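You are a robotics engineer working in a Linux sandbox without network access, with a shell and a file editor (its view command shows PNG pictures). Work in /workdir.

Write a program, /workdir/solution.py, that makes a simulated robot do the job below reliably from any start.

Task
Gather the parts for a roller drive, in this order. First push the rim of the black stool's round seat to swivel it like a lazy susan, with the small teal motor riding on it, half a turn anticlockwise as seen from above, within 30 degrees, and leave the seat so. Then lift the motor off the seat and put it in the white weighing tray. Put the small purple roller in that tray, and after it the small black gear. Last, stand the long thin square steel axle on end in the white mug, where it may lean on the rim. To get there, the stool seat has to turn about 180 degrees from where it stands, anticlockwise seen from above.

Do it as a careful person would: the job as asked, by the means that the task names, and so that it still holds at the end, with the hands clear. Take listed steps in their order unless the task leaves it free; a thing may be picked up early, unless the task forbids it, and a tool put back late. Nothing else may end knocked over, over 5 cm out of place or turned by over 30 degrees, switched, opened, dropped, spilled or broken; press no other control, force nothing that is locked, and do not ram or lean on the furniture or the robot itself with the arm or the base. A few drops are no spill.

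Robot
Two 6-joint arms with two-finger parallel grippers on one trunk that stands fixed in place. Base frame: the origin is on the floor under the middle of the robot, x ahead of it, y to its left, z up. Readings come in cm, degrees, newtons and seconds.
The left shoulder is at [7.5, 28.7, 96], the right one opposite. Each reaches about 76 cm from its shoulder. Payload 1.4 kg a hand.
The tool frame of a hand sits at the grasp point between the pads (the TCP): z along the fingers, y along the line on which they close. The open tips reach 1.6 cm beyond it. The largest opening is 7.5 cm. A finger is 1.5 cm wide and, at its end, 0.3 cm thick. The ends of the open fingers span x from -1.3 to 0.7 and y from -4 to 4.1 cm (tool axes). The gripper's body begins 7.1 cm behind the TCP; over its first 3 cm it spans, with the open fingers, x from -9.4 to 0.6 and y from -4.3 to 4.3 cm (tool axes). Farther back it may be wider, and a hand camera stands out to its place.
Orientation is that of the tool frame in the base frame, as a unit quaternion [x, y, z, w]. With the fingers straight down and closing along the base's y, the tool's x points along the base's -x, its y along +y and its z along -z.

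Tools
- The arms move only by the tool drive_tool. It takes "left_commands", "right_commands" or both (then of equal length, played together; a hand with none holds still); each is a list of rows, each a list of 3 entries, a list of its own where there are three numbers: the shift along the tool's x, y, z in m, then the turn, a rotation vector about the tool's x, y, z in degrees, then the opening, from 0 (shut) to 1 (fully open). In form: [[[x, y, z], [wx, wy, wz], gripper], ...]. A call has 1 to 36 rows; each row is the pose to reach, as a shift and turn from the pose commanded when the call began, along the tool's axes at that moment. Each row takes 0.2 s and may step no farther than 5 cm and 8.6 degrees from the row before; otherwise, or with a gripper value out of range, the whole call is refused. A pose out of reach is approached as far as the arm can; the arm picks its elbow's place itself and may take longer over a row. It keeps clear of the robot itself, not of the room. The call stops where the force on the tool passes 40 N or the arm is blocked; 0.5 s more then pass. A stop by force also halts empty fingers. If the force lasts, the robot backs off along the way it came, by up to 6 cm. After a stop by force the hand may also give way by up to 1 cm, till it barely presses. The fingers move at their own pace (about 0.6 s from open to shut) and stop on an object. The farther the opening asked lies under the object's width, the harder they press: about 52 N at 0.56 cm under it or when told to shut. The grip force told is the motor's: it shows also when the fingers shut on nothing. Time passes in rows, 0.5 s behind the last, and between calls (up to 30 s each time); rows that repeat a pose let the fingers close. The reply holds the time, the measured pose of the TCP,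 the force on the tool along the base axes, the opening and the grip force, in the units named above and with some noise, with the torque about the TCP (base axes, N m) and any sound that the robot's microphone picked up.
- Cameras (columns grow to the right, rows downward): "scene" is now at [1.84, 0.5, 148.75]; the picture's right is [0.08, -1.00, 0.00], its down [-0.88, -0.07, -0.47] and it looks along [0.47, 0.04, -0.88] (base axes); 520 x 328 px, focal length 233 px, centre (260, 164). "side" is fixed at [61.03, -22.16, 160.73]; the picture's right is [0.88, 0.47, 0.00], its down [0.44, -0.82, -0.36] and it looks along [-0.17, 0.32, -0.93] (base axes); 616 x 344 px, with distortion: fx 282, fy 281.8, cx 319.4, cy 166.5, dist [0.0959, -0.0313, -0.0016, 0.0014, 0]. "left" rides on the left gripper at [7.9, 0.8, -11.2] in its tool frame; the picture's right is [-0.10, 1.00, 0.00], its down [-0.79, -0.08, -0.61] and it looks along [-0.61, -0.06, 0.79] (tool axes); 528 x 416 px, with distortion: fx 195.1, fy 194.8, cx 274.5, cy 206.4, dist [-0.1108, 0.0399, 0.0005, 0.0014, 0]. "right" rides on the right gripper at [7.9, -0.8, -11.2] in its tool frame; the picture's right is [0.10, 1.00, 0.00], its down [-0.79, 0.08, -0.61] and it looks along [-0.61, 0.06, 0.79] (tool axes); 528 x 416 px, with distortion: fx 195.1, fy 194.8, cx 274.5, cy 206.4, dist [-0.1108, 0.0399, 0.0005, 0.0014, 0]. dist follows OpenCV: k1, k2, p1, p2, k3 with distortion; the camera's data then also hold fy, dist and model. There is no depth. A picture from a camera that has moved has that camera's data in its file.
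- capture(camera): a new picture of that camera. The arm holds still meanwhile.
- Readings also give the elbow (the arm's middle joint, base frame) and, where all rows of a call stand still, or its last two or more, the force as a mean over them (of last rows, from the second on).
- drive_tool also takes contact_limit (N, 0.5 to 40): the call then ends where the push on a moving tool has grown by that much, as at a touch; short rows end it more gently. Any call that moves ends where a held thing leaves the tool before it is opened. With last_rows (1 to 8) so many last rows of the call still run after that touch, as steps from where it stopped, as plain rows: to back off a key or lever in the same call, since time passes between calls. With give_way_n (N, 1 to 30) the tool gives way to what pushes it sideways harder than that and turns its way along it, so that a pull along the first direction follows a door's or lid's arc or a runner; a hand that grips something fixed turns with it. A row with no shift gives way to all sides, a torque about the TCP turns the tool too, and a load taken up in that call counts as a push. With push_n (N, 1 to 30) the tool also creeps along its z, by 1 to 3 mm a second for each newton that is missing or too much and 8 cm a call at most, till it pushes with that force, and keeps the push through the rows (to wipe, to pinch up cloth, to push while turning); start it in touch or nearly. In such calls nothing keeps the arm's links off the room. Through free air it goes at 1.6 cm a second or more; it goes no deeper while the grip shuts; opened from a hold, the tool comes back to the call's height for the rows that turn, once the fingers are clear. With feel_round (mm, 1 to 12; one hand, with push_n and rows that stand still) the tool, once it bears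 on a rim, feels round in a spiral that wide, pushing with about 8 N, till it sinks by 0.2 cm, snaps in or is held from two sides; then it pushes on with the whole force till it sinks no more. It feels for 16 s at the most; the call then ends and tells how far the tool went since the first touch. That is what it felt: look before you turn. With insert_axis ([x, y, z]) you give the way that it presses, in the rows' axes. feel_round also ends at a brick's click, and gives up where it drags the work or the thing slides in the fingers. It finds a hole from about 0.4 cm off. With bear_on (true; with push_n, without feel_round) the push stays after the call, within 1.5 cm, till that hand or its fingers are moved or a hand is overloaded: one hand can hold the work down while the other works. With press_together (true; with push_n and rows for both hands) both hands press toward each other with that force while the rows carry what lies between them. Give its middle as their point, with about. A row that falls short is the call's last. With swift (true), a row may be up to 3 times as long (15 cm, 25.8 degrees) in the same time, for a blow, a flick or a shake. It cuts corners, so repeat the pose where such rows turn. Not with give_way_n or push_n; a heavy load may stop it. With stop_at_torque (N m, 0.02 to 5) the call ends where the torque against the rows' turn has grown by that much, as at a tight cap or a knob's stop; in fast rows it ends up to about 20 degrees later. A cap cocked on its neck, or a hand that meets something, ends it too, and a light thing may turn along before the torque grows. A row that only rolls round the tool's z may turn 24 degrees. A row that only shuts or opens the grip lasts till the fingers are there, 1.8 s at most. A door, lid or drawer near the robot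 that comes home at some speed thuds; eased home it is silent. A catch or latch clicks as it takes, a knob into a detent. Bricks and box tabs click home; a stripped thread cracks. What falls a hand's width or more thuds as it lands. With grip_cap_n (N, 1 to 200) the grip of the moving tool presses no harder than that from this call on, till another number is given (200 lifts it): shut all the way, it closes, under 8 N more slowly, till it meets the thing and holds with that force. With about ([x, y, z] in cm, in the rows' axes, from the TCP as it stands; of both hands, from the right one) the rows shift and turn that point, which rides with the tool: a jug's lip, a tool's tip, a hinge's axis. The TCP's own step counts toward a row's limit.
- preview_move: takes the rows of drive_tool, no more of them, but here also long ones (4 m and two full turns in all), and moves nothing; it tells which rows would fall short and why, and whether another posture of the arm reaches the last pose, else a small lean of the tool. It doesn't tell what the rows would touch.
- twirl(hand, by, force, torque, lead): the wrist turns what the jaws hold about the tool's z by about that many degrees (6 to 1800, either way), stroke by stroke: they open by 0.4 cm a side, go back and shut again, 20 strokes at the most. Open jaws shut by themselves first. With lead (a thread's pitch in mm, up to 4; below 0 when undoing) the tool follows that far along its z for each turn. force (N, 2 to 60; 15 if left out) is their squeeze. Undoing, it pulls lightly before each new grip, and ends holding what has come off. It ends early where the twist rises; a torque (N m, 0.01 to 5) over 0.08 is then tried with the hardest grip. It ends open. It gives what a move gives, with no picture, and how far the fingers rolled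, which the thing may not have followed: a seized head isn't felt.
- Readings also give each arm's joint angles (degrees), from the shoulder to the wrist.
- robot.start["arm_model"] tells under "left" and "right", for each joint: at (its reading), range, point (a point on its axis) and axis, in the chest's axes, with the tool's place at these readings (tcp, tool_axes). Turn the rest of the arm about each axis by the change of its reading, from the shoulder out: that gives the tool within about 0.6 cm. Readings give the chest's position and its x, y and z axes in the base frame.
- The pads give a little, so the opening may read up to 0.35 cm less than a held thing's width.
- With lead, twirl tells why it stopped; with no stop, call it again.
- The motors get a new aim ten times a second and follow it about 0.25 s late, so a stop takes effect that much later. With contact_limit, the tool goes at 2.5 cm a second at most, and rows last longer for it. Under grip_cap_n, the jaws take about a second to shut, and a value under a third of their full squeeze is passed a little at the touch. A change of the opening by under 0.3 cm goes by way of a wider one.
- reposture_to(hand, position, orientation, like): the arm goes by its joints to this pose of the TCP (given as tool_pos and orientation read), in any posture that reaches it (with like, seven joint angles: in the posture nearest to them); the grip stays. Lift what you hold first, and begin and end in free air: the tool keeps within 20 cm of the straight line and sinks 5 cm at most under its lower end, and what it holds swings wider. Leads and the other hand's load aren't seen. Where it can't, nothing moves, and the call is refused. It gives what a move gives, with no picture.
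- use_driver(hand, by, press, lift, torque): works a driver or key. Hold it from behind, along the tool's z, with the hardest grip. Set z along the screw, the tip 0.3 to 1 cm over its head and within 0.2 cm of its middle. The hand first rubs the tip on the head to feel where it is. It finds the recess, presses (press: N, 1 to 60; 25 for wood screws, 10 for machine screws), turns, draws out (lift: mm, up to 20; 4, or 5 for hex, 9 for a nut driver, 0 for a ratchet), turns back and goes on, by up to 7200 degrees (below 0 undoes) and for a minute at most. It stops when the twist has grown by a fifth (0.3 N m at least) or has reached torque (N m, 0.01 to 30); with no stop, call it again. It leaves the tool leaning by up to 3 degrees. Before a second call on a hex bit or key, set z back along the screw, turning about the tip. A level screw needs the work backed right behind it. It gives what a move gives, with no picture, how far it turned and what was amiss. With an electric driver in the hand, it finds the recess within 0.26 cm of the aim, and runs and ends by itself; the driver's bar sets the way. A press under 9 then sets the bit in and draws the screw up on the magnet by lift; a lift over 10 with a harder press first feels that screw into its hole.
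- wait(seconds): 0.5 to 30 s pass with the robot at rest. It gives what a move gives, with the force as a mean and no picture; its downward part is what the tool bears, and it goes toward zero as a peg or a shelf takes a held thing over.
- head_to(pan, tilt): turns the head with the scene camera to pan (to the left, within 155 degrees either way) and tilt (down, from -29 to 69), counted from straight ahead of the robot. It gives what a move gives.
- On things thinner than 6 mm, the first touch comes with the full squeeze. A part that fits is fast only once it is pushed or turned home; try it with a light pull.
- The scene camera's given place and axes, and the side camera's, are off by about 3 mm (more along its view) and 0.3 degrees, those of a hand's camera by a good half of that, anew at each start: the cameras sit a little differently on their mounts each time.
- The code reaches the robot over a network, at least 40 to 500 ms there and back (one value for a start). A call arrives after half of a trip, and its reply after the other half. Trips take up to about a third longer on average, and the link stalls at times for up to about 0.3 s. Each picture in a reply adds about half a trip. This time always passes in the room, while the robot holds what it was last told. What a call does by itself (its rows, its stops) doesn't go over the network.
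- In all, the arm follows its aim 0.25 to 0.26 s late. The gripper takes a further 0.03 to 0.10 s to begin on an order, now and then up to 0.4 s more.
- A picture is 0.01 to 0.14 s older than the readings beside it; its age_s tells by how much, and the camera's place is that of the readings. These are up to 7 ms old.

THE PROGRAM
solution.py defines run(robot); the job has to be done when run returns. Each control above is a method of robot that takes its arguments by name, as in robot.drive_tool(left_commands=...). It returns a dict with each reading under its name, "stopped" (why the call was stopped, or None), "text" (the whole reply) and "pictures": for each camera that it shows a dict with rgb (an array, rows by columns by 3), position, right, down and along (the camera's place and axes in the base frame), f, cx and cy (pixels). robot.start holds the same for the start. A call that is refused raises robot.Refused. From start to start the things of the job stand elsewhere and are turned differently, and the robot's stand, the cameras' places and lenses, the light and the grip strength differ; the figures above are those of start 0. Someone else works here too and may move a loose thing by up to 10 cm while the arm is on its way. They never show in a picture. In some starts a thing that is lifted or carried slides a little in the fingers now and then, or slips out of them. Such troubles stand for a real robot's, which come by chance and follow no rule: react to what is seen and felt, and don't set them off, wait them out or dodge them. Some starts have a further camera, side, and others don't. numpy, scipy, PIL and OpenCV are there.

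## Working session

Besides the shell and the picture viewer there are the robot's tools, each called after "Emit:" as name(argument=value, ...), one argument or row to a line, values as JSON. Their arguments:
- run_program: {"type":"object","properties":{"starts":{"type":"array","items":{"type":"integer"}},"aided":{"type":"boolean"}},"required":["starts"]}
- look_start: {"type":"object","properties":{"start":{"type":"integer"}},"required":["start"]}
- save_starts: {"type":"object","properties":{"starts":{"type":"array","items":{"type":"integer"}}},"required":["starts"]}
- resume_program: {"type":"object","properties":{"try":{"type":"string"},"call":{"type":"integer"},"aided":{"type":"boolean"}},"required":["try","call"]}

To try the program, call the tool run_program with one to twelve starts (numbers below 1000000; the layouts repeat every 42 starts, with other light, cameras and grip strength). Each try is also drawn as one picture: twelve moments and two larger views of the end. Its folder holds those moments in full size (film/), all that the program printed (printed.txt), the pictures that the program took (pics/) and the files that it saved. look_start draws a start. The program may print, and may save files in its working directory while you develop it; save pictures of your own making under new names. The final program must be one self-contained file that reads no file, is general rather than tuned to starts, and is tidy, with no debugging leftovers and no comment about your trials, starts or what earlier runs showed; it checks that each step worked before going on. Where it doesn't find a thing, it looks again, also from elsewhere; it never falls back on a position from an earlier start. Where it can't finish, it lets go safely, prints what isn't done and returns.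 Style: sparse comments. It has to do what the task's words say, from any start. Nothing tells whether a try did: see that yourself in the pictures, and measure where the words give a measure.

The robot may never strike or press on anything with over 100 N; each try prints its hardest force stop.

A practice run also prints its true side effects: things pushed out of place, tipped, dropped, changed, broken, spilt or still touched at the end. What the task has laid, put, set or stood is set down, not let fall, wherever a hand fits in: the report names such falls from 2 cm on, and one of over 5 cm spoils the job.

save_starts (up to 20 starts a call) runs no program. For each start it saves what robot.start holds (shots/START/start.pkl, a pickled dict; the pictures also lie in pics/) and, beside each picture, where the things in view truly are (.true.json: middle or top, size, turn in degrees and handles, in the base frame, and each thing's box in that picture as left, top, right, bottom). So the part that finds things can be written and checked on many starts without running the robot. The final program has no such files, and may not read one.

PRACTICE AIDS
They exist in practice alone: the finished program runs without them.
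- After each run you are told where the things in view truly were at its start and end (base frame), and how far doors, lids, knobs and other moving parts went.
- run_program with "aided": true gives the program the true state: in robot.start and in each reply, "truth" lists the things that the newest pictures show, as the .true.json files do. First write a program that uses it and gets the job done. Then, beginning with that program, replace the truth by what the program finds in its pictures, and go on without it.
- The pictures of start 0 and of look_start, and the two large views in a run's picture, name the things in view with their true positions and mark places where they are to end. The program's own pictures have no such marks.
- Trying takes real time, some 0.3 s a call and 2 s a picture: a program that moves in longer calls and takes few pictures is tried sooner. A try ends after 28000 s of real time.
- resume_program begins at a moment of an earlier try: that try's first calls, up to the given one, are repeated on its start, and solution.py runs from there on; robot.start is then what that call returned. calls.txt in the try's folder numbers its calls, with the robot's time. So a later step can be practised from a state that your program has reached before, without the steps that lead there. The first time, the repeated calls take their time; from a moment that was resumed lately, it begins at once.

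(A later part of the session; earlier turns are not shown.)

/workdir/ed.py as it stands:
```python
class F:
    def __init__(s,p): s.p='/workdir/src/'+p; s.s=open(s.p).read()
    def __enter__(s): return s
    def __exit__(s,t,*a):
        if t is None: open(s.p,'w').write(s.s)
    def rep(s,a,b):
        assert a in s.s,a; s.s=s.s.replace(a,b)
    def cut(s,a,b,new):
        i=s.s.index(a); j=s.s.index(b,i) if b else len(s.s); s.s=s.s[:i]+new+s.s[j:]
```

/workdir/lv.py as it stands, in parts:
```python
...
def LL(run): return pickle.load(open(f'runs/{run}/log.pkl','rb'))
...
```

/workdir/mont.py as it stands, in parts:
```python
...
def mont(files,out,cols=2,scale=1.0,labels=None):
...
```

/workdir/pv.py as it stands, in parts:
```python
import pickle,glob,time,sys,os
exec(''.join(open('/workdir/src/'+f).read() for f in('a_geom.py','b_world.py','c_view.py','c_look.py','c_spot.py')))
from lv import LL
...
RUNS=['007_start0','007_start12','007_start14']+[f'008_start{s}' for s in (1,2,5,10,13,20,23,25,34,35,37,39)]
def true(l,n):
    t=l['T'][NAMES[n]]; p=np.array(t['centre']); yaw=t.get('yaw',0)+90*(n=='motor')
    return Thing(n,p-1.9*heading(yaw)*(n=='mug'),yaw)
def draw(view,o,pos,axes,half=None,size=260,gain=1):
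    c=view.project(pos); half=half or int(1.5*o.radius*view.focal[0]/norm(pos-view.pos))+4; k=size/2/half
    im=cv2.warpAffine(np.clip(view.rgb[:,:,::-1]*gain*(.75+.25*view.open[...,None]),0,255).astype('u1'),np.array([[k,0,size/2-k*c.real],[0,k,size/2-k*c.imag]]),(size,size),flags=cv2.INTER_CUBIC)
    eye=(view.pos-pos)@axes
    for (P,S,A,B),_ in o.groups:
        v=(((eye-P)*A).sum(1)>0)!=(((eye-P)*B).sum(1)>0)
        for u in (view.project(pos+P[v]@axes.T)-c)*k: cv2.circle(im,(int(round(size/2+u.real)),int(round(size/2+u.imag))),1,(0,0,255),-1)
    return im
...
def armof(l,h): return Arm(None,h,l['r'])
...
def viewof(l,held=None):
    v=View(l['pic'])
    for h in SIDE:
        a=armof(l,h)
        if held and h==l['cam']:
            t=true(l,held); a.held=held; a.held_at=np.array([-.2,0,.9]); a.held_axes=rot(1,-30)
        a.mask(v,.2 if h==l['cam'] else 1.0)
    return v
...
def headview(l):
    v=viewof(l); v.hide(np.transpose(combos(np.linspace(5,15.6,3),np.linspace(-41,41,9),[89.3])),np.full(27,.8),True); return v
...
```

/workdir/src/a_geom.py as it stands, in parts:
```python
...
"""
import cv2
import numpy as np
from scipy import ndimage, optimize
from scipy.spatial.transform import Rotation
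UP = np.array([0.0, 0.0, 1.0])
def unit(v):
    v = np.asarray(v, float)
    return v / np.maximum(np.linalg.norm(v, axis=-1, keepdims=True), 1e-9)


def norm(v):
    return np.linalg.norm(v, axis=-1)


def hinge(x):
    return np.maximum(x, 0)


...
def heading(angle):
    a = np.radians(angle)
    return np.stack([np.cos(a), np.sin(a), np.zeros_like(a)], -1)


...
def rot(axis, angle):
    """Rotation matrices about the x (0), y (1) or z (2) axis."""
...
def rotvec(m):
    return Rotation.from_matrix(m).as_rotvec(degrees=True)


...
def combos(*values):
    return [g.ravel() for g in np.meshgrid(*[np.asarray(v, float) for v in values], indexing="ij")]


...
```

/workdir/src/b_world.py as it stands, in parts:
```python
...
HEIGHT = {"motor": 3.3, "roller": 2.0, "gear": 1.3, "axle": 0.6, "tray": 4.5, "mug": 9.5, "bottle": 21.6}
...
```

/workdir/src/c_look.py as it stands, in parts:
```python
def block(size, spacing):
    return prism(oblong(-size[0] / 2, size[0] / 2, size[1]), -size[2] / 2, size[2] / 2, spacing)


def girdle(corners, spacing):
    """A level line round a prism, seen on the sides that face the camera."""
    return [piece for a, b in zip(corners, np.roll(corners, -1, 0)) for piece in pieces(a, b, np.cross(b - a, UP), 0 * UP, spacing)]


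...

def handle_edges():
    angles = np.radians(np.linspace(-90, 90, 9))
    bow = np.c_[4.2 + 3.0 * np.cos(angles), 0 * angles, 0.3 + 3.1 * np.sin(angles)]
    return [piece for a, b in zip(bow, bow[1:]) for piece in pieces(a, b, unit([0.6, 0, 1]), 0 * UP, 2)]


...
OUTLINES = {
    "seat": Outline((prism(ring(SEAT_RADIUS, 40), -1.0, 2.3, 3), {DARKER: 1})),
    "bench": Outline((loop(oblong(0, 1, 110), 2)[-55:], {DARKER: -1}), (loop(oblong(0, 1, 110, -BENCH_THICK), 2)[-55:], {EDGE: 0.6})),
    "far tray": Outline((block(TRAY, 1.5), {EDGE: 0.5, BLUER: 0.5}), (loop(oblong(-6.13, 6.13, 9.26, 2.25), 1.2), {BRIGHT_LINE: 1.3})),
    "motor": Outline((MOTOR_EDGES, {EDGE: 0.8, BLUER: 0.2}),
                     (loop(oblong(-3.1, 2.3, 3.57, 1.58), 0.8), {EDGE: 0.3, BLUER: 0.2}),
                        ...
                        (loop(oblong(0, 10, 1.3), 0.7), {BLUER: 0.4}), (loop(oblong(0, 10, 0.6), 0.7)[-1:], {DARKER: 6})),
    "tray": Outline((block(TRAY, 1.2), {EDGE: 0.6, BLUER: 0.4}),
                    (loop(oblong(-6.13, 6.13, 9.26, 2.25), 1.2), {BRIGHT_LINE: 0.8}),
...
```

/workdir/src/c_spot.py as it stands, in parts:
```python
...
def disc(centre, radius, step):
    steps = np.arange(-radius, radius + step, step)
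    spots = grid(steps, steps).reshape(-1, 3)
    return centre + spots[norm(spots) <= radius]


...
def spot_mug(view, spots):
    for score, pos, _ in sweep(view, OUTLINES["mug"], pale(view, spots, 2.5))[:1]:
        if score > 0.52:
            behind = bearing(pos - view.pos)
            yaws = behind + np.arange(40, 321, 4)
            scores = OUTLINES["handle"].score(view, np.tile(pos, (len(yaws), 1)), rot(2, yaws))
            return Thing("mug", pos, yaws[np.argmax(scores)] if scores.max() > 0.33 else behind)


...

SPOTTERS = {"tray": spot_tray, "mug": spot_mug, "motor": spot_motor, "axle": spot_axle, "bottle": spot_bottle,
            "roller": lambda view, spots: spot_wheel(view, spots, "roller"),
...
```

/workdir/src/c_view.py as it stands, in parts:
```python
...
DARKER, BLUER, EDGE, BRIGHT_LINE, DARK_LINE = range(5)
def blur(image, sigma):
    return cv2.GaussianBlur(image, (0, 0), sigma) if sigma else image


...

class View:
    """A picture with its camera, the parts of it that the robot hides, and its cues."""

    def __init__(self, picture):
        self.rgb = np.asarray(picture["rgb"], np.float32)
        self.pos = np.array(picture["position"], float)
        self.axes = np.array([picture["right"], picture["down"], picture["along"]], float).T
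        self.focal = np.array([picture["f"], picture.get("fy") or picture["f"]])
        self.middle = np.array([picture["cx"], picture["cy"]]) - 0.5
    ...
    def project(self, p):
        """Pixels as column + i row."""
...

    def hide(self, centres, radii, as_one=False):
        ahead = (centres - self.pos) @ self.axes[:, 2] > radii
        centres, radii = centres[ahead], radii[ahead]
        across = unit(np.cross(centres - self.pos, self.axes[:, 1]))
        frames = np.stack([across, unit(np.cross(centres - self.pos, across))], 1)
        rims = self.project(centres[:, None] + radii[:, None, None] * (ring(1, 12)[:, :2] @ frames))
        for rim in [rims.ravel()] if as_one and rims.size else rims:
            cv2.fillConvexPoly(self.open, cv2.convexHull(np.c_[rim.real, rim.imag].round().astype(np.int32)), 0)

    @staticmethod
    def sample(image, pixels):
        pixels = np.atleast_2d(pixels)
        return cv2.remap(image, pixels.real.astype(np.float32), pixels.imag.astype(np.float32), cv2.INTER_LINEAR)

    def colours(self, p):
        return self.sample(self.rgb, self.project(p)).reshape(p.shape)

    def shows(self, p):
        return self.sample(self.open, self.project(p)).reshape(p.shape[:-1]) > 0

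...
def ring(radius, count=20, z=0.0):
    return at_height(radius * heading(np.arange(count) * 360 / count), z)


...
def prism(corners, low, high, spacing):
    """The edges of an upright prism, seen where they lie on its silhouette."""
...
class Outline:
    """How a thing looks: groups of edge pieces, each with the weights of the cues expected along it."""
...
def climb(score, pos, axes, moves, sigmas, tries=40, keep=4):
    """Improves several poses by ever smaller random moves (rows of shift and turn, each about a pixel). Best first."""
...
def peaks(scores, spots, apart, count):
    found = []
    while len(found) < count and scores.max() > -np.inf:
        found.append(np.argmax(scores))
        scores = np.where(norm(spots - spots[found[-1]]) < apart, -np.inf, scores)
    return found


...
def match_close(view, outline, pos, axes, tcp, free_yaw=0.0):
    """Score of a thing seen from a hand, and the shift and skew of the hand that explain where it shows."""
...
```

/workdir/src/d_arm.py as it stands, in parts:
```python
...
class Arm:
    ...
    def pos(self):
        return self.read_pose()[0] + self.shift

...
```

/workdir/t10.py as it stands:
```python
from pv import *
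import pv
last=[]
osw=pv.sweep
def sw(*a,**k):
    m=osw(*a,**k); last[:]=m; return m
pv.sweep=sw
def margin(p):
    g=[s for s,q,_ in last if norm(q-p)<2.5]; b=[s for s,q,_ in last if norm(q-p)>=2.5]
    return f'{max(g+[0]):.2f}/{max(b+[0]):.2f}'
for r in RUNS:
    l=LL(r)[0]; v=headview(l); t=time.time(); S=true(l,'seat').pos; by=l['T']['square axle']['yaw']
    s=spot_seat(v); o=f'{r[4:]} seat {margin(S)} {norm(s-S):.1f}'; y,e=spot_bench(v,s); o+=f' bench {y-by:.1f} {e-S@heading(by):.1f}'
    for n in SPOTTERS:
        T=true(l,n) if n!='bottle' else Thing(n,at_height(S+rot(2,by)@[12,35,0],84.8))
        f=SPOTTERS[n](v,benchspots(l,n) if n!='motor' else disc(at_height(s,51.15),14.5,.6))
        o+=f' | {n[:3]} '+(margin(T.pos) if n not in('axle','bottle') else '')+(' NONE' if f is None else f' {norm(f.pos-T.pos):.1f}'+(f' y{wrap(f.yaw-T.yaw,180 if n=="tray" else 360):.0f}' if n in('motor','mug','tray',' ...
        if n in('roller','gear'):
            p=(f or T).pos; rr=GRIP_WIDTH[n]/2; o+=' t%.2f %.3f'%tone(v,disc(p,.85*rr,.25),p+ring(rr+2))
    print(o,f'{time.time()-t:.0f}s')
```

View /workdir/v/m.png

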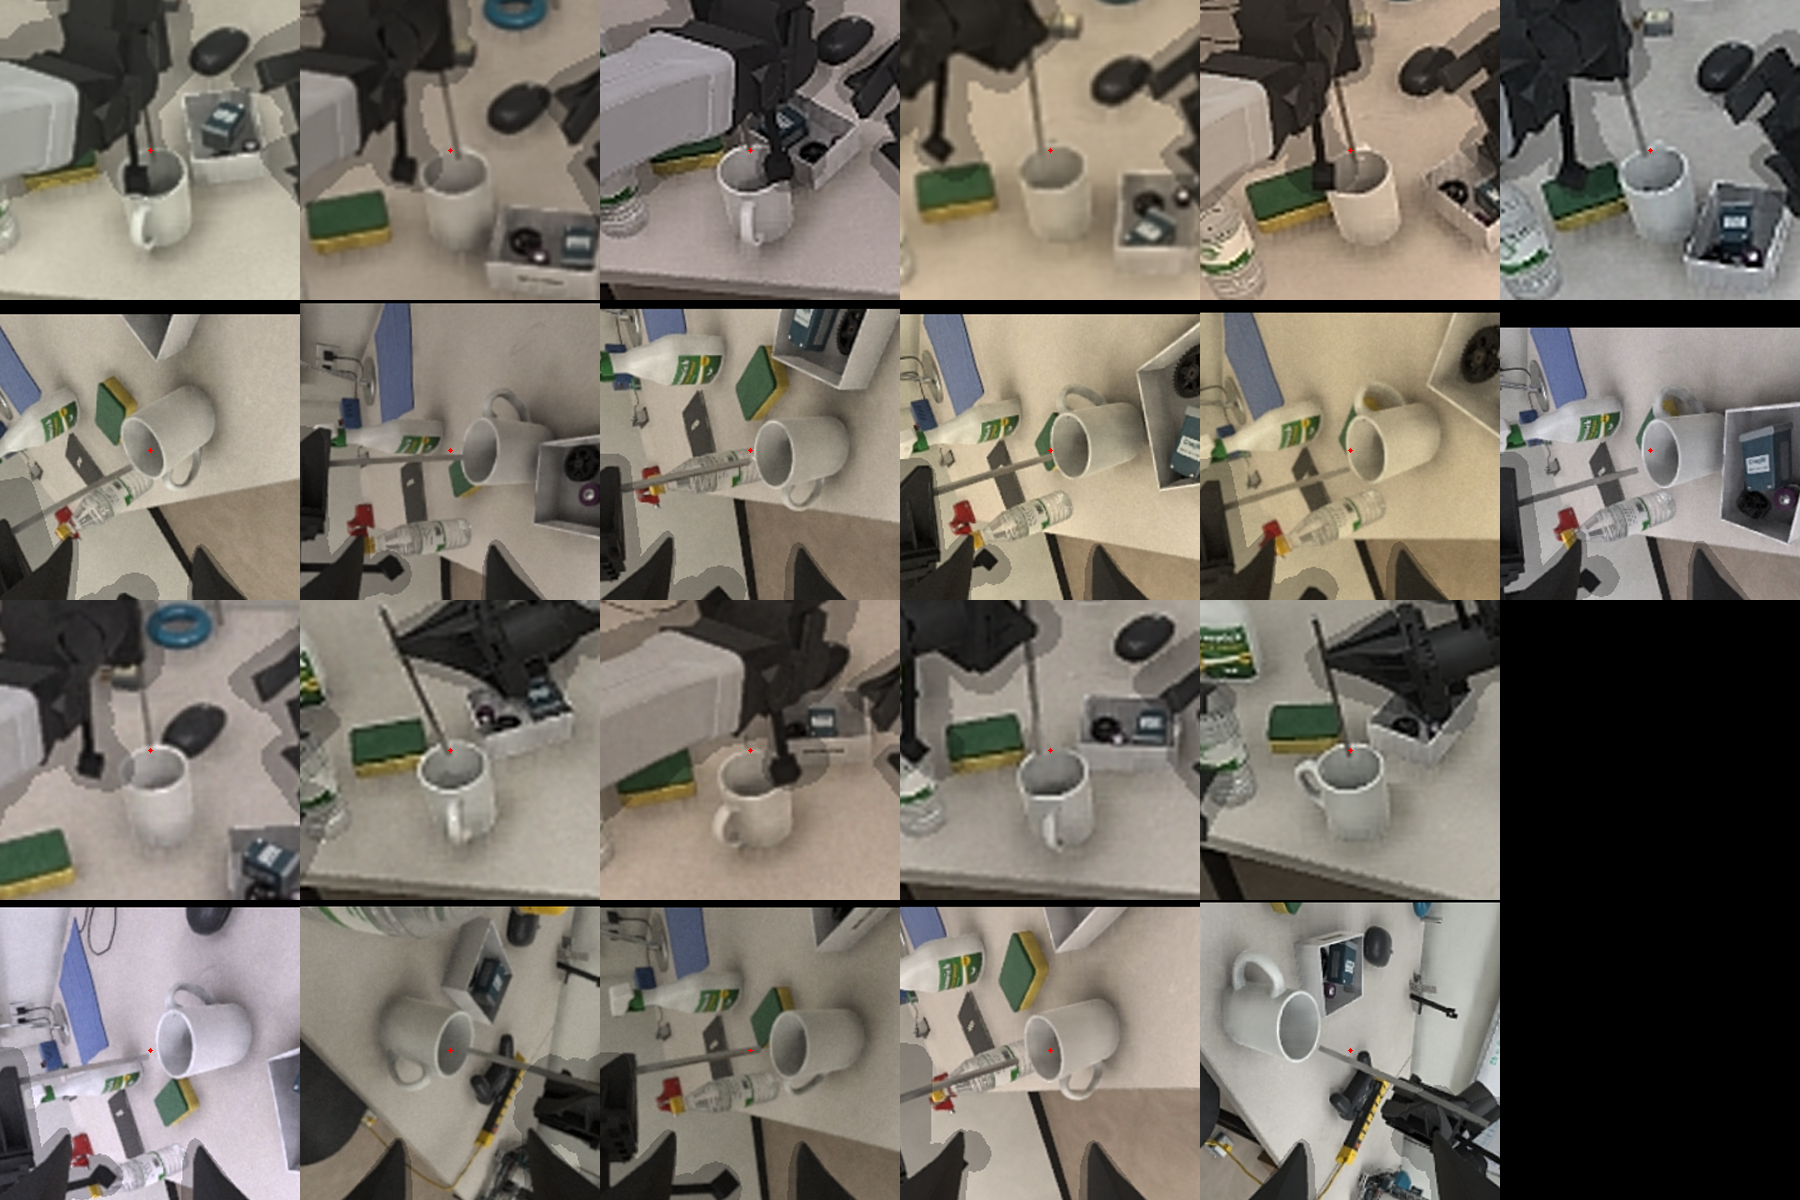

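```bash
cd /workdir && python3 - <<'E'
from ed import F
with F('a_geom.py') as f: f.rep('import cv2\n','import copy\n\nimport cv2\n'); f.rep('ndimage, optimize','ndimage')
with F('c_view.py') as f:
    f.cut('    def hide(','    @staticmethod','''    def hull(self, p):
        pixels, mask = self.project(p).ravel(), np.zeros_like(self.open)
        return cv2.fillConvexPoly(mask, cv2.convexHull(np.c_[pixels.real, pixels.imag].round().astype(np.int32)), 1)

    def hide(self, centres, radii, as_one=False):
        ahead = (centres - self.pos) @ self.axes[:, 2] > radii
        centres, radii = centres[ahead], radii[ahead]
        across = unit(np.cross(centres - self.pos, self.axes[:, 1]))
        frames = np.stack([across, unit(np.cross(centres - self.pos, across))], 1)
        rims = centres[:, None] + radii[:, None, None] * (ring(1, 12)[:, :2] @ frames)
        for rim in [rims] if as_one and rims.size else rims:
            self.open &= 1 - self.hull(rim)

    def but(self, **changes):
        view = copy.copy(self)
        vars(view).update(changes, fields={})
        return view

    def within(self, p):
        return self.but(open=self.open & self.hull(p))

    def without(self, p):
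        p = p[(p - self.pos) @ self.axes[:, 2] > 0.3]
        return self.but(open=self.open & (1 - self.hull(p))) if len(p) else self

    def news(self, before):
        """A view that is dark where this one differs from an earlier one."""
        change = norm(blur(self.rgb - before.rgb * np.median((self.rgb + 1) / (before.rgb + 1), (0, 1)), 0.7))
        grey = 200 / (1 + (change / (6 + 3 * np.median(change))) ** 2)
        return self.but(rgb=np.dstack([grey] * 3).astype(np.float32), open=self.open & before.open)

''')
with F('c_look.py') as f:
    f.rep('''    "tray": Outline''','''    "rod": Outline((prism(ring(0.36, 8), 0, 14, 0.8), {DARKER: 1}), (girdle(ring(0.36, 8), 1), {DARKER: 0}),
                   (prism(ring(0.36, 8), -3, -0.5, 0.8), {DARKER: -1.5})),
    "standing rod": Outline((prism(ring(0.36, 8), 0.5, 9, 0.8), {DARKER: 1})),
    "tray": Outline''')
    f.rep(', (girdle(ring(0.36, 8), 1), {DARKER: 0}),\n                   (',', (')
with F('c_spot.py') as f:
    f.rep('''OUTLINES["handle"].score(view, np''','''OUTLINES["handle"].score(view.without(pos + ring(4.4, z=4.75)), np''')
    f.rep('scores.max() > 0.33','scores.max() > 0.27')
    f.rep('np.arange(40, 321, 4)','np.arange(40, 321, 2)')
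    f.rep('SPOTTERS = ','''def match_hanging(views, foot, top):
    """The scores in each view of a rod that is expected from foot to top, its foot and its way down."""
    axes = pointing(top - foot)

    def score(feet, turned, sigma):
        doubt = norm((feet - foot) / 3) ** 2 + norm((feet + norm(top - foot) * turned[..., 2] - top) / 1.5) ** 2
        return sum(rod_score(view, "hanging rod", feet, turned, sigma) for view in views) - doubt / 60

    rng = np.random.default_rng(0)
    feet = foot + rng.normal(size=(6000, 3)) * [2.5, 2.5, 1.2]
    turned = pointing(top + rng.normal(size=(6000, 3)) * 1.3 - feet)
    starts = peaks(score(feet, turned, 1.2), feet, 0.8, 20)
    moves = np.diag([0.25, 0.25, 0.4, 1.2, 1.2, 0])
    _, feet, turned = climb(score, feet[starts], turned[starts], moves, [1.2] * 5 + [0.6] * 3 + [0] * 3)
    return [rod_score(view, "hanging rod", feet[:1], turned[:1], 0)[0] for view in views], feet[0], -turned[0, :, 2]


def standing_score(view, mug):
    """How clearly a rod shows that sticks out of the mug."""
    spot, aside, lean = combos(np.arange(0, 360, 8), np.arange(-40, 41, 10), np.arange(2, 40, 3))
    return rod_score(view, "standing rod", mug.pos + HEIGHT["mug"] / 2 * UP + 3 * heading(spot), rot(2, spot + aside) @ rot(1, lean), 0.6).max()


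SPOTTERS = ''')
    f.rep('''    axes = pointing(top - foot)

''','')
    f.rep('def match_hanging','''def pointing(way):
    z = unit(way)
    y = unit(np.cross(z, [1.0, 0, 0]))
    return np.stack([np.cross(y, z), y, z], -1)


def rod_score(view, name, pos, axes, sigma):
    return OUTLINES[name if norm(pos[0] - view.pos) < 55 else "far " + name].score(view, pos, axes, sigma)


def match_hanging''')
with F('c_look.py') as f:
    f.cut('    "rod":','    "tray": O','''    "hanging rod": Outline((shaft(0.4, 0, 14), {DARKER: 1}), (shaft(0.4, -3, 0), {DARKER: -1})),
    "far hanging rod": Outline((shaft(0.6, 0, 14), {DARKER: 1}), (shaft(0.6, -3, -0.5), {DARKER: -1})),
    "standing rod": Outline((shaft(0.4, 0.5, 9), {DARKER: 1})),
    "far standing rod": Outline((shaft(0.6, 0.5, 9), {DARKER: 1})),
''')
    f.rep('def handle_edges','''def shaft(radius, low, high):
    return [piece for piece in prism(ring(radius, 6), low, high, 0.8) if piece[1][2]]


def handle_edges''')
E
cat > t12.py <<'E'
from pv import *
A=[];B=[];C=[];D=[]
def fix(v,tcp,sh,sk): return v.but(pos=tcp+sh+sk@(v.pos-tcp),axes=sk@v.axes)
for r in RUNS:
    L=LL(r); I=[i for i,l in enumerate(L) if l['tag']=='close mug']
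    if not I or L[I[0]+1]['tag']!='snap': continue
    i=I[0]; M=true(L[i],'mug'); v0=headview([l for l in L if l['tag']=='find axle'][-1]); m=spot_mug(v0,disc(M.pos,4,.6))
    w=L[i]['cam']; tcp=armof(L[i],w).pos; s,sh,sk=match_close(viewof(L[i]),OUTLINES['mug'],m.pos,np.eye(3),tcp)
    o=f'{r[4:]} mug {s:.2f} {sh} {rotvec(sk).round()}'
    b=[viewof(L[i+1]),viewof(L[i+2])]
    for k in (3,5):
        V=[viewof(L[i+k]).news(b[0]),fix(viewof(L[i+k+1]).news(b[1]),tcp,sh,sk)]
        c,ax,p=L[i+k]['rod']; foot=c+10.05*ax[:,0]; top=c-5.5*ax[:,0]; t=time.time()
        S,f,d=match_hanging(V,foot,top); T=np.array(L[i+k+1]['T']['square axle']['centre'])
        o+=f' | {np.array(S)} off {f-foot} err {f-10.05*d-m.pos-(T-M.pos)}'
        if k==3:
            for v,out in zip(V,(A,B)): out.append(draw(v,OUTLINES['hanging rod'],f,pointing(-d),size=300))
    j=[j for j,l in enumerate(L) if l['tag']=='left standing'][0]
    V=[headview(L[-1]).news(v0),fix(viewof(L[j+2]).news(b[1]),tcp,sh,sk)]
    o+=' stand %.2f %.2f'%tuple(standing_score(v,m) for v in V)+' none %.2f %.2f'%(standing_score(v0.news(headview(L[0])),m),standing_score(fix(viewof(L[i]).news(b[1]),tcp,sh,sk),m))
    for v,out in zip(V,(C,D)): out.append(draw(v,Outline((block([.1,.1,.1],1),{})),m.pos+5*UP,np.eye(3),half=int(15*v.focal[0]/norm(m.pos-v.pos)),size=300))
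    print(o)
mont(A[:6]+B[:6]+C[:6]+D[:6],'v/m.png',6)
E
python3 t12.py; python3 t10.py | grep -o "mug [^|]*" | paste -s
```

```text
start1 mug 0.74 [ 0.7  -0.97 -1.09] [-5.  6.  1.] | [0.17 0.74] off [-1.43 -1.91  0.04] err [ 0.02 -0.35  0.47] | [0.29 0.69] off [-1.5  -4.18 -0.64] err [ 0.18 -3.37 -0.11] stand 0.90 0.61 none 0.60 0.27
start2 mug 0.76 [-0.13  0.12  0.5 ] [-2. -3.  2.] | [0.68 0.76] off [-0.52 -0.77 -1.46] err [-0.03 -0.25 -0.95] | [0.68 0.77] off [-0.56 -0.91 -0.99] err [-0.09 -0.19 -0.47] stand 0.76 0.77 none 0.42 0.28
start5 mug 0.75 [ 0.17  1.74 -0.49] [-2. -3. -1.] | [0.   0.71] off [ 0.13  0.72 -0.45] err [ 0.23 -0.55 -0.81] | [0.   0.71] off [ 0.21  0.98 -0.26] err [ 0.2  -0.31 -0.55] stand 0.64 0.72 none 0.61 0.26
start10 mug 0.77 [ 1.12  0.43 -0.32] [-2. -1.  3.] | [0.68 0.76] off [ 0.07  0.91 -0.86] err [-0.19 -0.15  0.11] | [0.64 0.76] off [ 0.1   1.16 -1.15] err [-0.1  -0.12 -0.17] stand 0.69 0.81 none 0.41 0.25
start20 mug 0.74 [ 0.15  0.48 -0.89] [-2.  0. -1.] | [0.62 0.82] off [-1.67 -0.43 -1.1 ] err [-0.09  0.17 -1.25] | [0.6  0.74] off [-1.7  -0.72 -0.92] err [-0.04  0.26 -0.97] stand 0.89 0.72 none 0.32 0.20
start23 mug 0.73 [ 0.69  1.04 -1.28] [-4. -0. -0.] | [0.63 0.81] off [-0.77  0.74 -0.27] err [ 0.01 -0.05 -0.42] | [0.68 0.76] off [-0.77  0.65 -0.93] err [ 0.04 -0.04 -1.04] stand 0.69 0.81 none 0.53 0.26
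start25 mug 0.77 [0.19 0.66 0.12] [-0.  1. -2.] | [0.52 0.68] off [ 0.06  0.03 -0.6 ] err [ 0.1   0.11 -1.23] | [0.66 0.75] off [-0.09 -0.06 -0.34] err [ 0.08  0.02 -0.95] stand 0.82 0.71 none 0.35 0.26
start34 mug 0.72 [ 1.04  0.75 -1.82] [3. 4. 0.] | [0.7  0.54] off [ 0.41 -0.07 -1.35] err [ 0.27 -0.13 -0.14] | [0.54 0.44] off [ 0.41  0.43 -1.2 ] err [0.24 0.   0.14] stand 0.82 0.68 none 0.32 0.25
start35 mug 0.72 [-0.4   0.47  0.95] [ 1. -3.  2.] | [0.15 0.66] off [-0.38  1.63 -2.03] err [ 0.24  0.44 -2.9 ] | [0.14 0.67] off [-0.3   1.83 -1.22] err [ 0.12  0.19 -2.06] stand 0.75 0.87 none 0.45 0.30
start37 mug 0.77 [ 0.04  0.14 -2.51] [-3.  7. -3.] | [0.66 0.64] off [-0.85  1.26 -0.84] err [ 0.22  0.05 -0.68] | [0.67 0.66] off [-0.8   1.38 -1.05] err [ 0.15  0.07 -0.94] stand 0.75 0.66 none 0.78 0.31
start39 mug 0.76 [-0.71 -1.18  1.38] [-3. -5. -1.] | [0.4  0.47] off [ 0.23 -0.11 -0.47] err [ 0.39 -0.42 -0.83] | [0.65 0.61] off [ 0.31 -0.93 -2.16] err [ 0.52 -0.27 -2.59] stand 0.37 0.87 none 0.65 0.30
mug 0.63/0.44 0.1 y-1 	mug 0.68/0.42 1.1 y43 	mug 0.62/0.42 1.6 y5 	mug 0.74/0.43 0.6 y1 	mug 0.70/0.43 0.4 y16 	mug 0.71/0.45 0.3 y-0 	mug 0.75/0.43 0.3 y3 	mug 0.68/0.41 0.7 y-1 	mug 0.71/0.43 0.5 y13 	mug 0.68/0.43 0.3 y13 	mug 0.66/0.41 0.2 y6 	mug 0.61/0.48 0.5 y-1 	mug 0.67/0.45 0.7 y-0 	mug 0.67/0.45 0.6 y-1 	mug 0.69/0.41 0.6 y5 
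```

View /workdir/v/m.png

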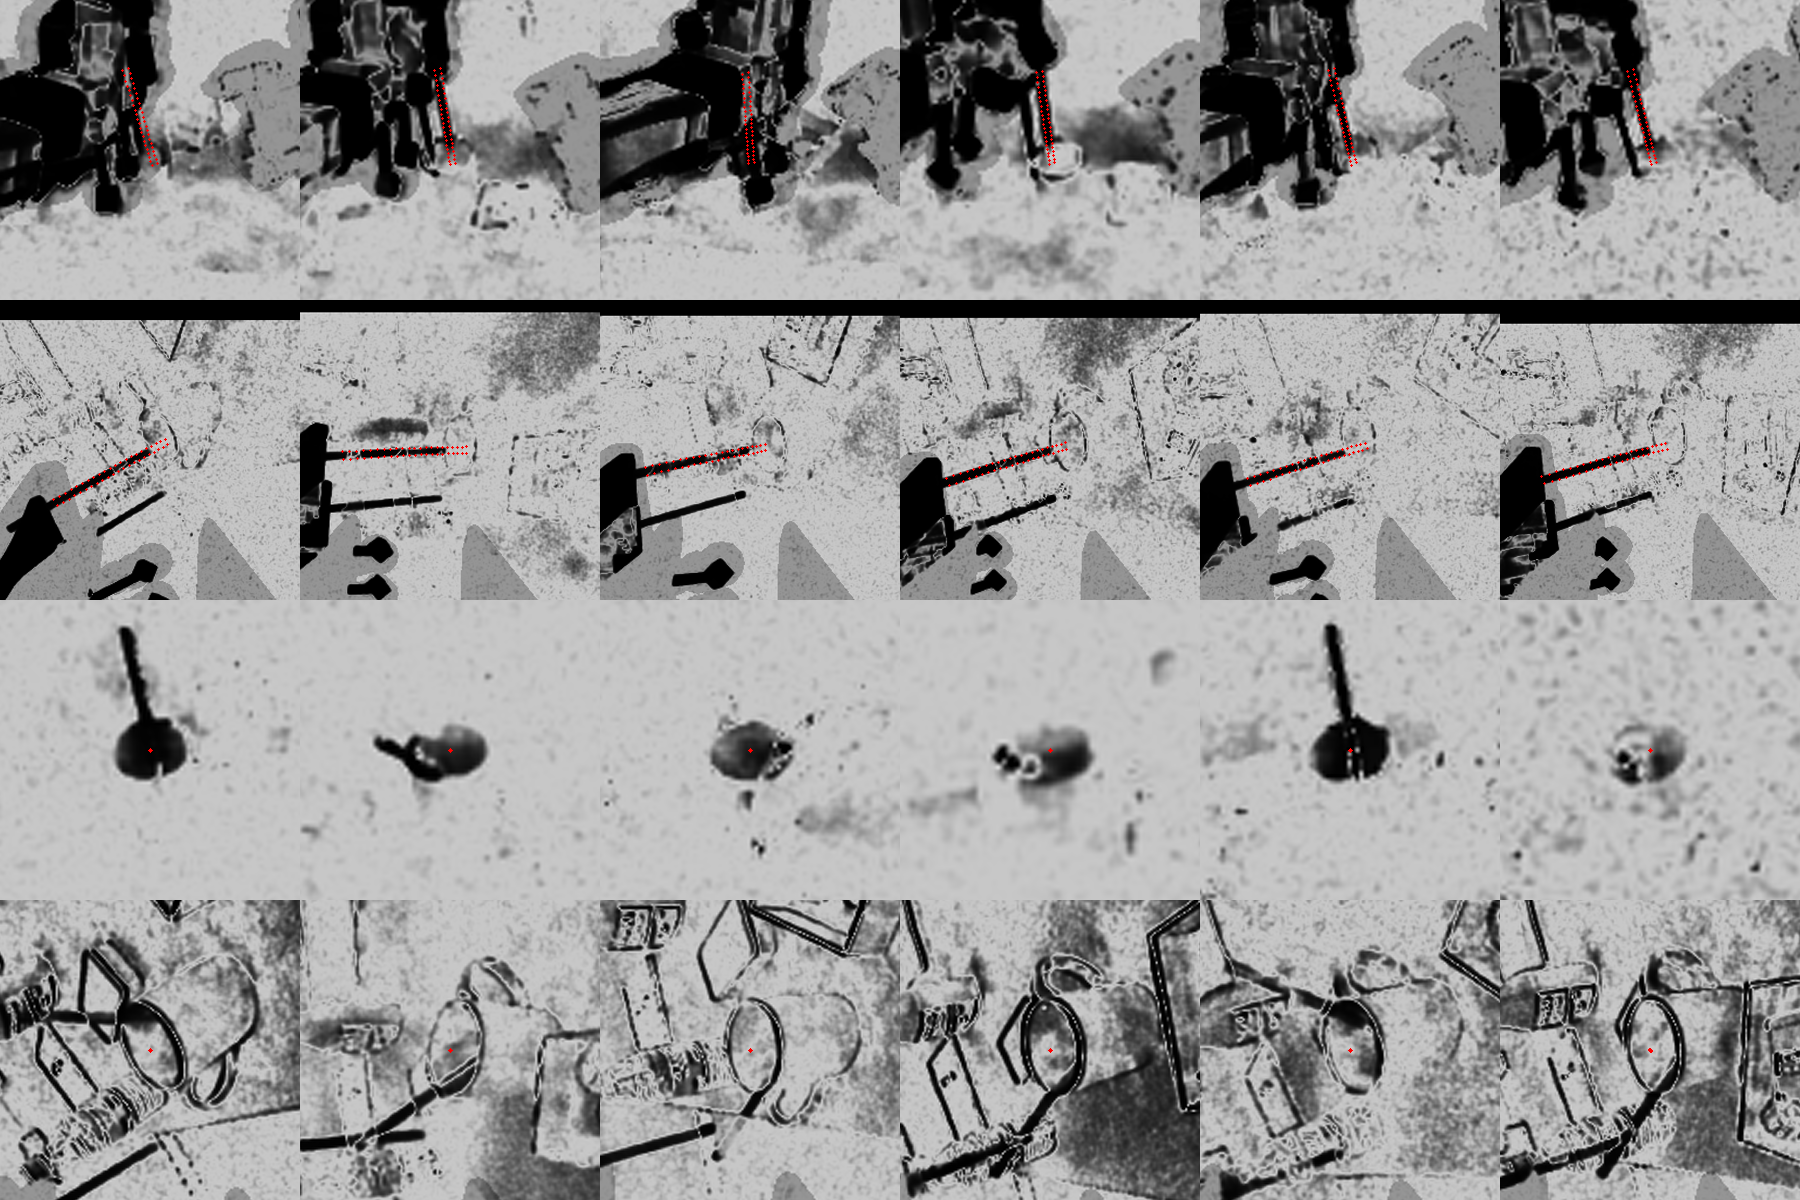

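```bash
cd /workdir && python3 - <<'E'
from ed import F
with F('c_view.py') as f:
    f.cut('        change = norm(blur','        grey = 200','''        old, near = before.rgb * np.median((self.rgb + 1) / (before.rgb + 1), (0, 1)), np.ones((3, 3))
        change = blur(norm(self.rgb - np.clip(self.rgb, cv2.erode(old, near), cv2.dilate(old, near))), 0.6)
''')
    f.rep('(6 + 3 * np.median(change))','(8 + 3 * np.median(change))')
with F('c_look.py') as f:
    f.cut('    "hanging rod":','    "tray": O',''); f.cut('def shaft','def handle_edges','')
with F('c_spot.py') as f:
    f.cut('def rod_score','SPOTTERS = ','''def streak(news, start, way, reach):
    """How clearly each stretch of a line shows as a new thin streak, from nought to one."""
    p = start[:, None] + reach[:, None] * way[:, None]
    aside = unit(np.cross(way, start - news.pos))[:, None] * (0.5 + 2 * norm(p - news.pos)[..., None] / news.focal[0])
    left, right, *middle = (news.colours(p + k * aside)[..., 0] for k in (-1, 1, -0.25, 0.25))
    return (np.minimum(left, right) - np.mean(middle, 0)) / 200 * news.shows(p)


def match_hanging(views, foot, top):
    """The scores in each view of a rod that is expected from foot to top, its foot and its way down."""
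    def seen(news, feet, axes):
        along = streak(news, feet, axes[..., 2], np.arange(-2.25, 8, 0.5))
        return (along[:, 5:].sum(1) - along[:, :5].sum(1)) / 16

    def score(feet, axes, _=0):
        doubt = norm((feet - foot) / 3) ** 2 + norm((feet + norm(top - foot) * axes[..., 2] - top) / 1.5) ** 2
        return sum(seen(news, feet, axes) for news in views) - doubt / 60

    rng = np.random.default_rng(0)
    feet = foot + rng.normal(size=(12000, 3)) * [2.5, 2.5, 1.2]
    axes = pointing(top + rng.normal(size=feet.shape) * 1.3 - feet)
    starts = peaks(score(feet, axes), feet, 0.8, 20)
    _, feet, axes = climb(score, feet[starts], axes[starts], np.diag([0.3, 0.3, 0.5, 1.5, 1.5, 0]), [1.2] * 6 + [0.6] * 3 + [0] * 3)
    return [seen(news, feet[:1], axes[:1])[0] for news in views], feet[0], -axes[0, :, 2]


def standing_score(news, mug):
    """How clearly a rod shows that sticks out of the mug."""
    spot, aside, lean = combos(np.arange(0, 360, 6), np.arange(-40, 41, 10), np.arange(2, 40, 2))
    start, way = mug.pos + HEIGHT["mug"] / 2 * UP + 3 * heading(spot), (rot(2, spot + aside) @ rot(1, lean))[..., 2]
    broadside = norm(np.cross(way, unit(start - news.pos))) > 0.35
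    return (streak(news, start, way, np.arange(0, 8, 0.5)).mean(1) * broadside).max()


''')
E
sed -i "s/OUTLINES\['hanging rod'\],f,pointing(-d),size=300/Outline((block([.1,.1,.1],1),{})),f,pointing(-d),size=300,half=int(15*v.focal[0]\/norm(m.pos-v.pos))/; s/viewof(L\[j+2\])/viewof(L[j+1])/" t12.py; python3 t12.py
```

```text
start1 mug 0.74 [ 0.7  -0.97 -1.09] [-5.  6.  1.] | [0.   0.88] off [-0.88  4.22  0.99] err [-0.41  1.58  1.19] | [0.   0.88] off [-0.75  4.64  1.89] err [-0.31  2.    2.08] stand 0.79 0.35 none 0.11 0.02
start2 mug 0.76 [-0.13  0.12  0.5 ] [-2. -3.  2.] | [0.88 0.72] off [-0.53 -0.75 -0.76] err [-0.05 -0.17 -0.25] | [0.87 0.55] off [-0.47 -0.67 -1.25] err [-0.03 -0.28 -0.73] stand 0.66 0.41 none 0.06 0.02
start5 mug 0.75 [ 0.17  1.74 -0.49] [-2. -3. -1.] | [0.  0.9] off [0.49 4.17 4.38] err [-0.29  1.02  3.61] | [0.   0.84] off [-0.53  5.89  2.83] err [0.72 1.12 1.44] stand 0.19 0.09 none 0.23 0.03
start10 mug 0.77 [ 1.12  0.43 -0.32] [-2. -1.  3.] | [0.79 0.72] off [-0.25  1.31  0.41] err [ 0.02 -0.33  1.34] | [0.82 0.74] off [-0.19  1.38  1.68] err [ 0.17 -0.43  2.6 ] stand 0.55 0.50 none 0.01 0.02
start20 mug 0.74 [ 0.15  0.48 -0.89] [-2.  0. -1.] | [0.66 0.72] off [-1.63 -0.74 -0.03] err [-0.18  0.44 -0.18] | [0.59 0.85] off [-1.81 -0.64 -0.33] err [ 0.15  0.42 -0.4 ] stand 0.84 0.39 none 0.02 0.01
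start23 mug 0.73 [ 0.69  1.04 -1.28] [-4. -0. -0.] | [0.87 0.95] off [-0.79  0.52 -0.16] err [ 0.15  0.15 -0.3 ] | [0.83 0.83] off [-0.81  0.57  0.01] err [ 0.16  0.04 -0.11] stand 0.58 0.42 none 0.02 0.02
start25 mug 0.77 [0.19 0.66 0.12] [-0.  1. -2.] | [0.71 0.71] off [-0.02 -0.02  0.33] err [ 0.05 -0.2  -0.3 ] | [0.69 0.77] off [-0.04 -0.03  0.33] err [-0.07 -0.1  -0.28] stand 0.72 0.50 none 0.02 0.02
start34 mug 0.72 [ 1.04  0.75 -1.82] [3. 4. 0.] | [0.82 0.66] off [ 0.55  0.33 -0.82] err [ 0.23 -0.65  0.46] | [0.71 0.72] off [ 0.31  0.23 -1.22] err [ 0.06 -0.24  0.12] stand 0.51 0.49 none 0.08 0.01
start35 mug 0.72 [-0.4   0.47  0.95] [ 1. -3.  2.] | [0.   0.86] off [-0.3  -0.4   0.66] err [ 0.36 -0.07 -0.16] | [0.   0.81] off [-0.32  1.58 -0.05] err [ 0.27  0.63 -0.81] stand 0.41 0.04 none 0.11 0.04
start37 mug 0.77 [ 0.04  0.14 -2.51] [-3.  7. -3.] | [0.79 0.75] off [-1.01  0.53  2.75] err [0.84 0.12 2.88] | [0.51 0.89] off [-0.72  1.17 -0.46] err [ 0.07 -0.3  -0.36] stand 0.65 0.68 none 0.28 0.01
start39 mug 0.76 [-0.71 -1.18  1.38] [-3. -5. -1.] | [0.42 0.53] off [-0.22 -0.82  2.65] err [0.22 0.5  2.09] | [0.58 0.44] off [ 0.38 -0.61  2.52] err [-0.19  0.69  1.88] stand 0.32 0.46 none 0.03 0.02
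```

View /workdir/v/m.png

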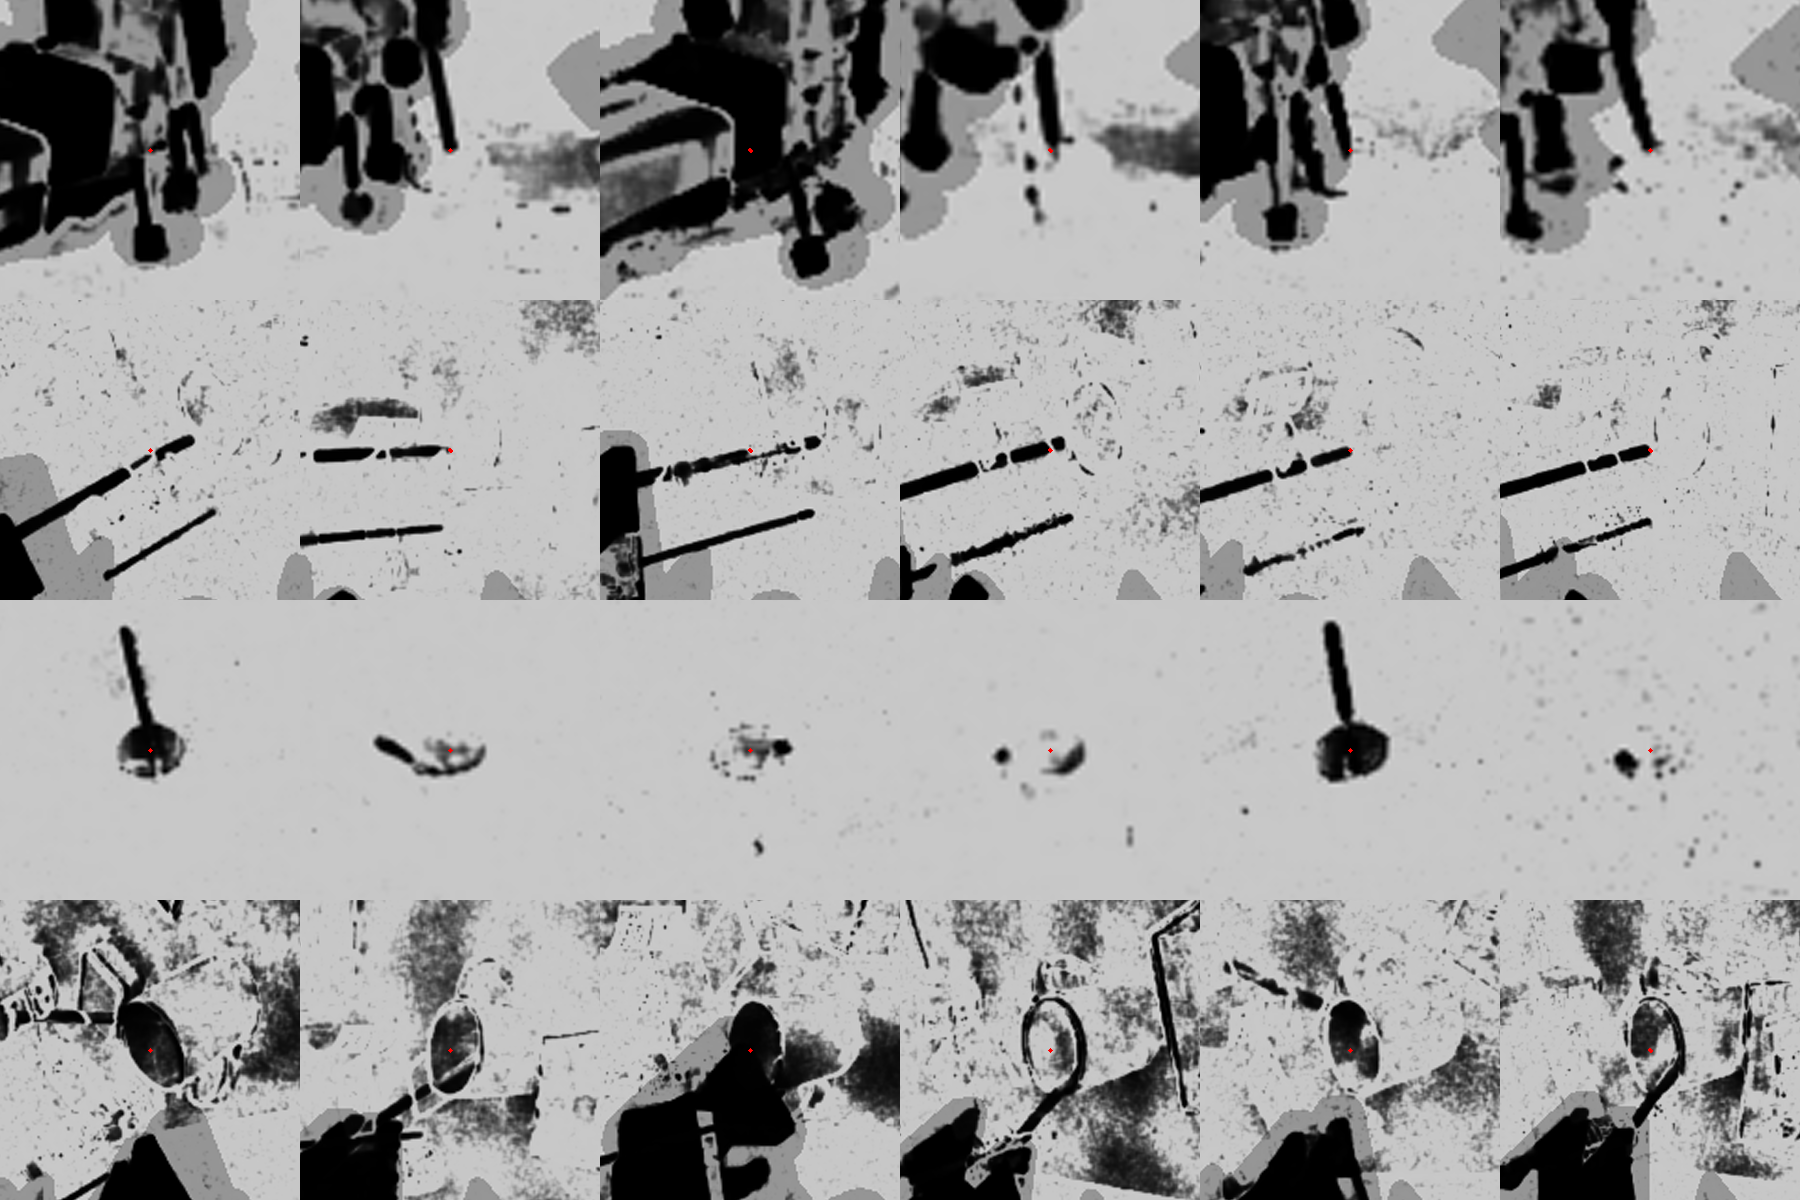

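```bash
cd /workdir && python3 - <<'E'
from ed import F
with F('c_view.py') as f:
    f.cut('        old, near =','        grey = 200','''        old = aligned(before.rgb, self.rgb, self.open & before.open)
        change = norm(blur(self.rgb - old * np.median((self.rgb + 1) / (old + 1), (0, 1)), 0.7))
''')
    f.rep('class View:','''def aligned(old, new, mask):
    """The old picture, moved by the little that the camera has drifted."""
    greys = [rgb.mean(2).astype(np.uint8) for rgb in (old, new)]
    corners = cv2.goodFeaturesToTrack(greys[0], 150, 0.01, 8, mask=mask)
    if corners is None or len(corners) < 10:
        return old
    drift, _ = cv2.estimateAffine2D(corners, cv2.calcOpticalFlowPyrLK(*greys, corners, None)[0], ransacReprojThreshold=0.7)
    return old if drift is None else cv2.warpAffine(old, drift, mask.shape[::-1], flags=cv2.INTER_CUBIC, borderMode=cv2.BORDER_REPLICATE)


class View:''')
    f.rep('(self.rgb + 1) / (old + 1)','(self.rgb + 1) / (hinge(old) + 1)')
with F('c_spot.py') as f:
    f.rep('np.arange(-2.25, 8, 0.5)','np.arange(-3.75, 12, 0.5)'); f.rep('(along[:, 5:].sum(1) - along[:, :5].sum(1)) / 16','(along[:, 8:] @ np.linspace(1.5, 0.5, 24) - along[:, :8].sum(1)) / 24')
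    f.rep('for news in views) - doubt / 60','for news in views) - doubt / 20')
E
sed -i "s/viewof(L\[j+1\])/viewof(L[j+2])/" t12.py; python3 t12.py
```

```text
start1 mug 0.74 [ 0.7  -0.97 -1.09] [-5.  6.  1.] | [0.   0.77] off [-1.53 -1.07 -0.12] err [ 0.02 -0.5   0.39] | [0.   0.67] off [-1.41 -0.48 -0.31] err [ 0.1  -0.09  0.25] stand 0.62 0.55 none 0.11 0.06
start2 mug 0.76 [-0.13  0.12  0.5 ] [-2. -3.  2.] | [0.5  0.76] off [-0.64 -0.68 -0.82] err [-0.   -0.26 -0.31] | [0.51 0.6 ] off [-0.65 -0.73 -0.79] err [-0.09 -0.35 -0.26] stand 0.50 0.60 none 0.18 0.07
start5 mug 0.75 [ 0.17  1.74 -0.49] [-2. -3. -1.] | [0.   0.64] off [ 0.29 -0.31  0.5 ] err [ 0.17 -0.06  0.17] | [0.   0.65] off [ 0.18 -0.28  0.52] err [ 0.06 -0.32  0.28] stand 0.21 0.53 none 0.10 0.05
start10 mug 0.77 [ 1.12  0.43 -0.32] [-2. -1.  3.] | [0.75 0.78] off [-0.23  0.83  0.4 ] err [-0.05 -0.16  1.36] | [0.59 0.76] off [0.28 1.29 0.25] err [-0.12 -0.26  1.21] stand 0.43 0.56 none 0.02 0.04
start20 mug 0.74 [ 0.15  0.48 -0.89] [-2.  0. -1.] | [0.47 0.77] off [-1.68 -0.63 -0.02] err [-0.04  0.21 -0.17] | [0.33 0.79] off [-1.75 -0.71 -0.29] err [ 0.1   0.55 -0.36] stand 0.66 0.54 none 0.03 0.02
start23 mug 0.73 [ 0.69  1.04 -1.28] [-4. -0. -0.] | [0.6  0.86] off [-0.62  0.83 -0.24] err [-0.03 -0.1  -0.39] | [0.65 0.76] off [-0.7   0.8  -0.09] err [ 0.1  -0.11 -0.21] stand 0.36 0.51 none 0.06 0.04
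start25 mug 0.77 [0.19 0.66 0.12] [-0.  1. -2.] | [0.48 0.57] off [ 0.13  0.73 -0.16] err [ 0.   -0.59 -0.9 ] | [0.52 0.62] off [0.01 0.33 0.01] err [-0.02 -0.3  -0.64] stand 0.47 0.38 none 0.02 0.03
start34 mug 0.72 [ 1.04  0.75 -1.82] [3. 4. 0.] | [0.51 0.48] off [ 0.48  0.22 -0.2 ] err [0.2  0.27 1.01] | [0.22 0.47] off [ 0.27 -0.51 -1.33] err [-0.03 -0.84  0.01] stand 0.58 0.49 none 0.05 0.04
start35 mug 0.72 [-0.4   0.47  0.95] [ 1. -3.  2.] | [0.04 0.83] off [-0.36  1.23 -0.24] err [ 0.29  0.28 -1.09] | [0.1  0.81] off [-0.27  1.58 -0.39] err [ 0.21  0.3  -1.18] stand 0.31 0.56 none 0.16 0.04
start37 mug 0.77 [ 0.04  0.14 -2.51] [-3.  7. -3.] | [0.5  0.64] off [-0.91  1.53 -0.19] err [ 0.3  -0.08 -0.09] | [0.55 0.57] off [-0.32  1.85  0.69] err [-0.   -0.44  0.67] stand 0.56 0.67 none 0.36 0.07
start39 mug 0.76 [-0.71 -1.18  1.38] [-3. -5. -1.] | [0.44 0.32] off [ 0.13 -0.68  0.95] err [0.09 0.35 0.41] | [0.51 0.33] off [ 0.28 -4.18  1.43] err [ 0.03 -1.99  0.6 ] stand 0.05 0.56 none 0.03 0.08
```

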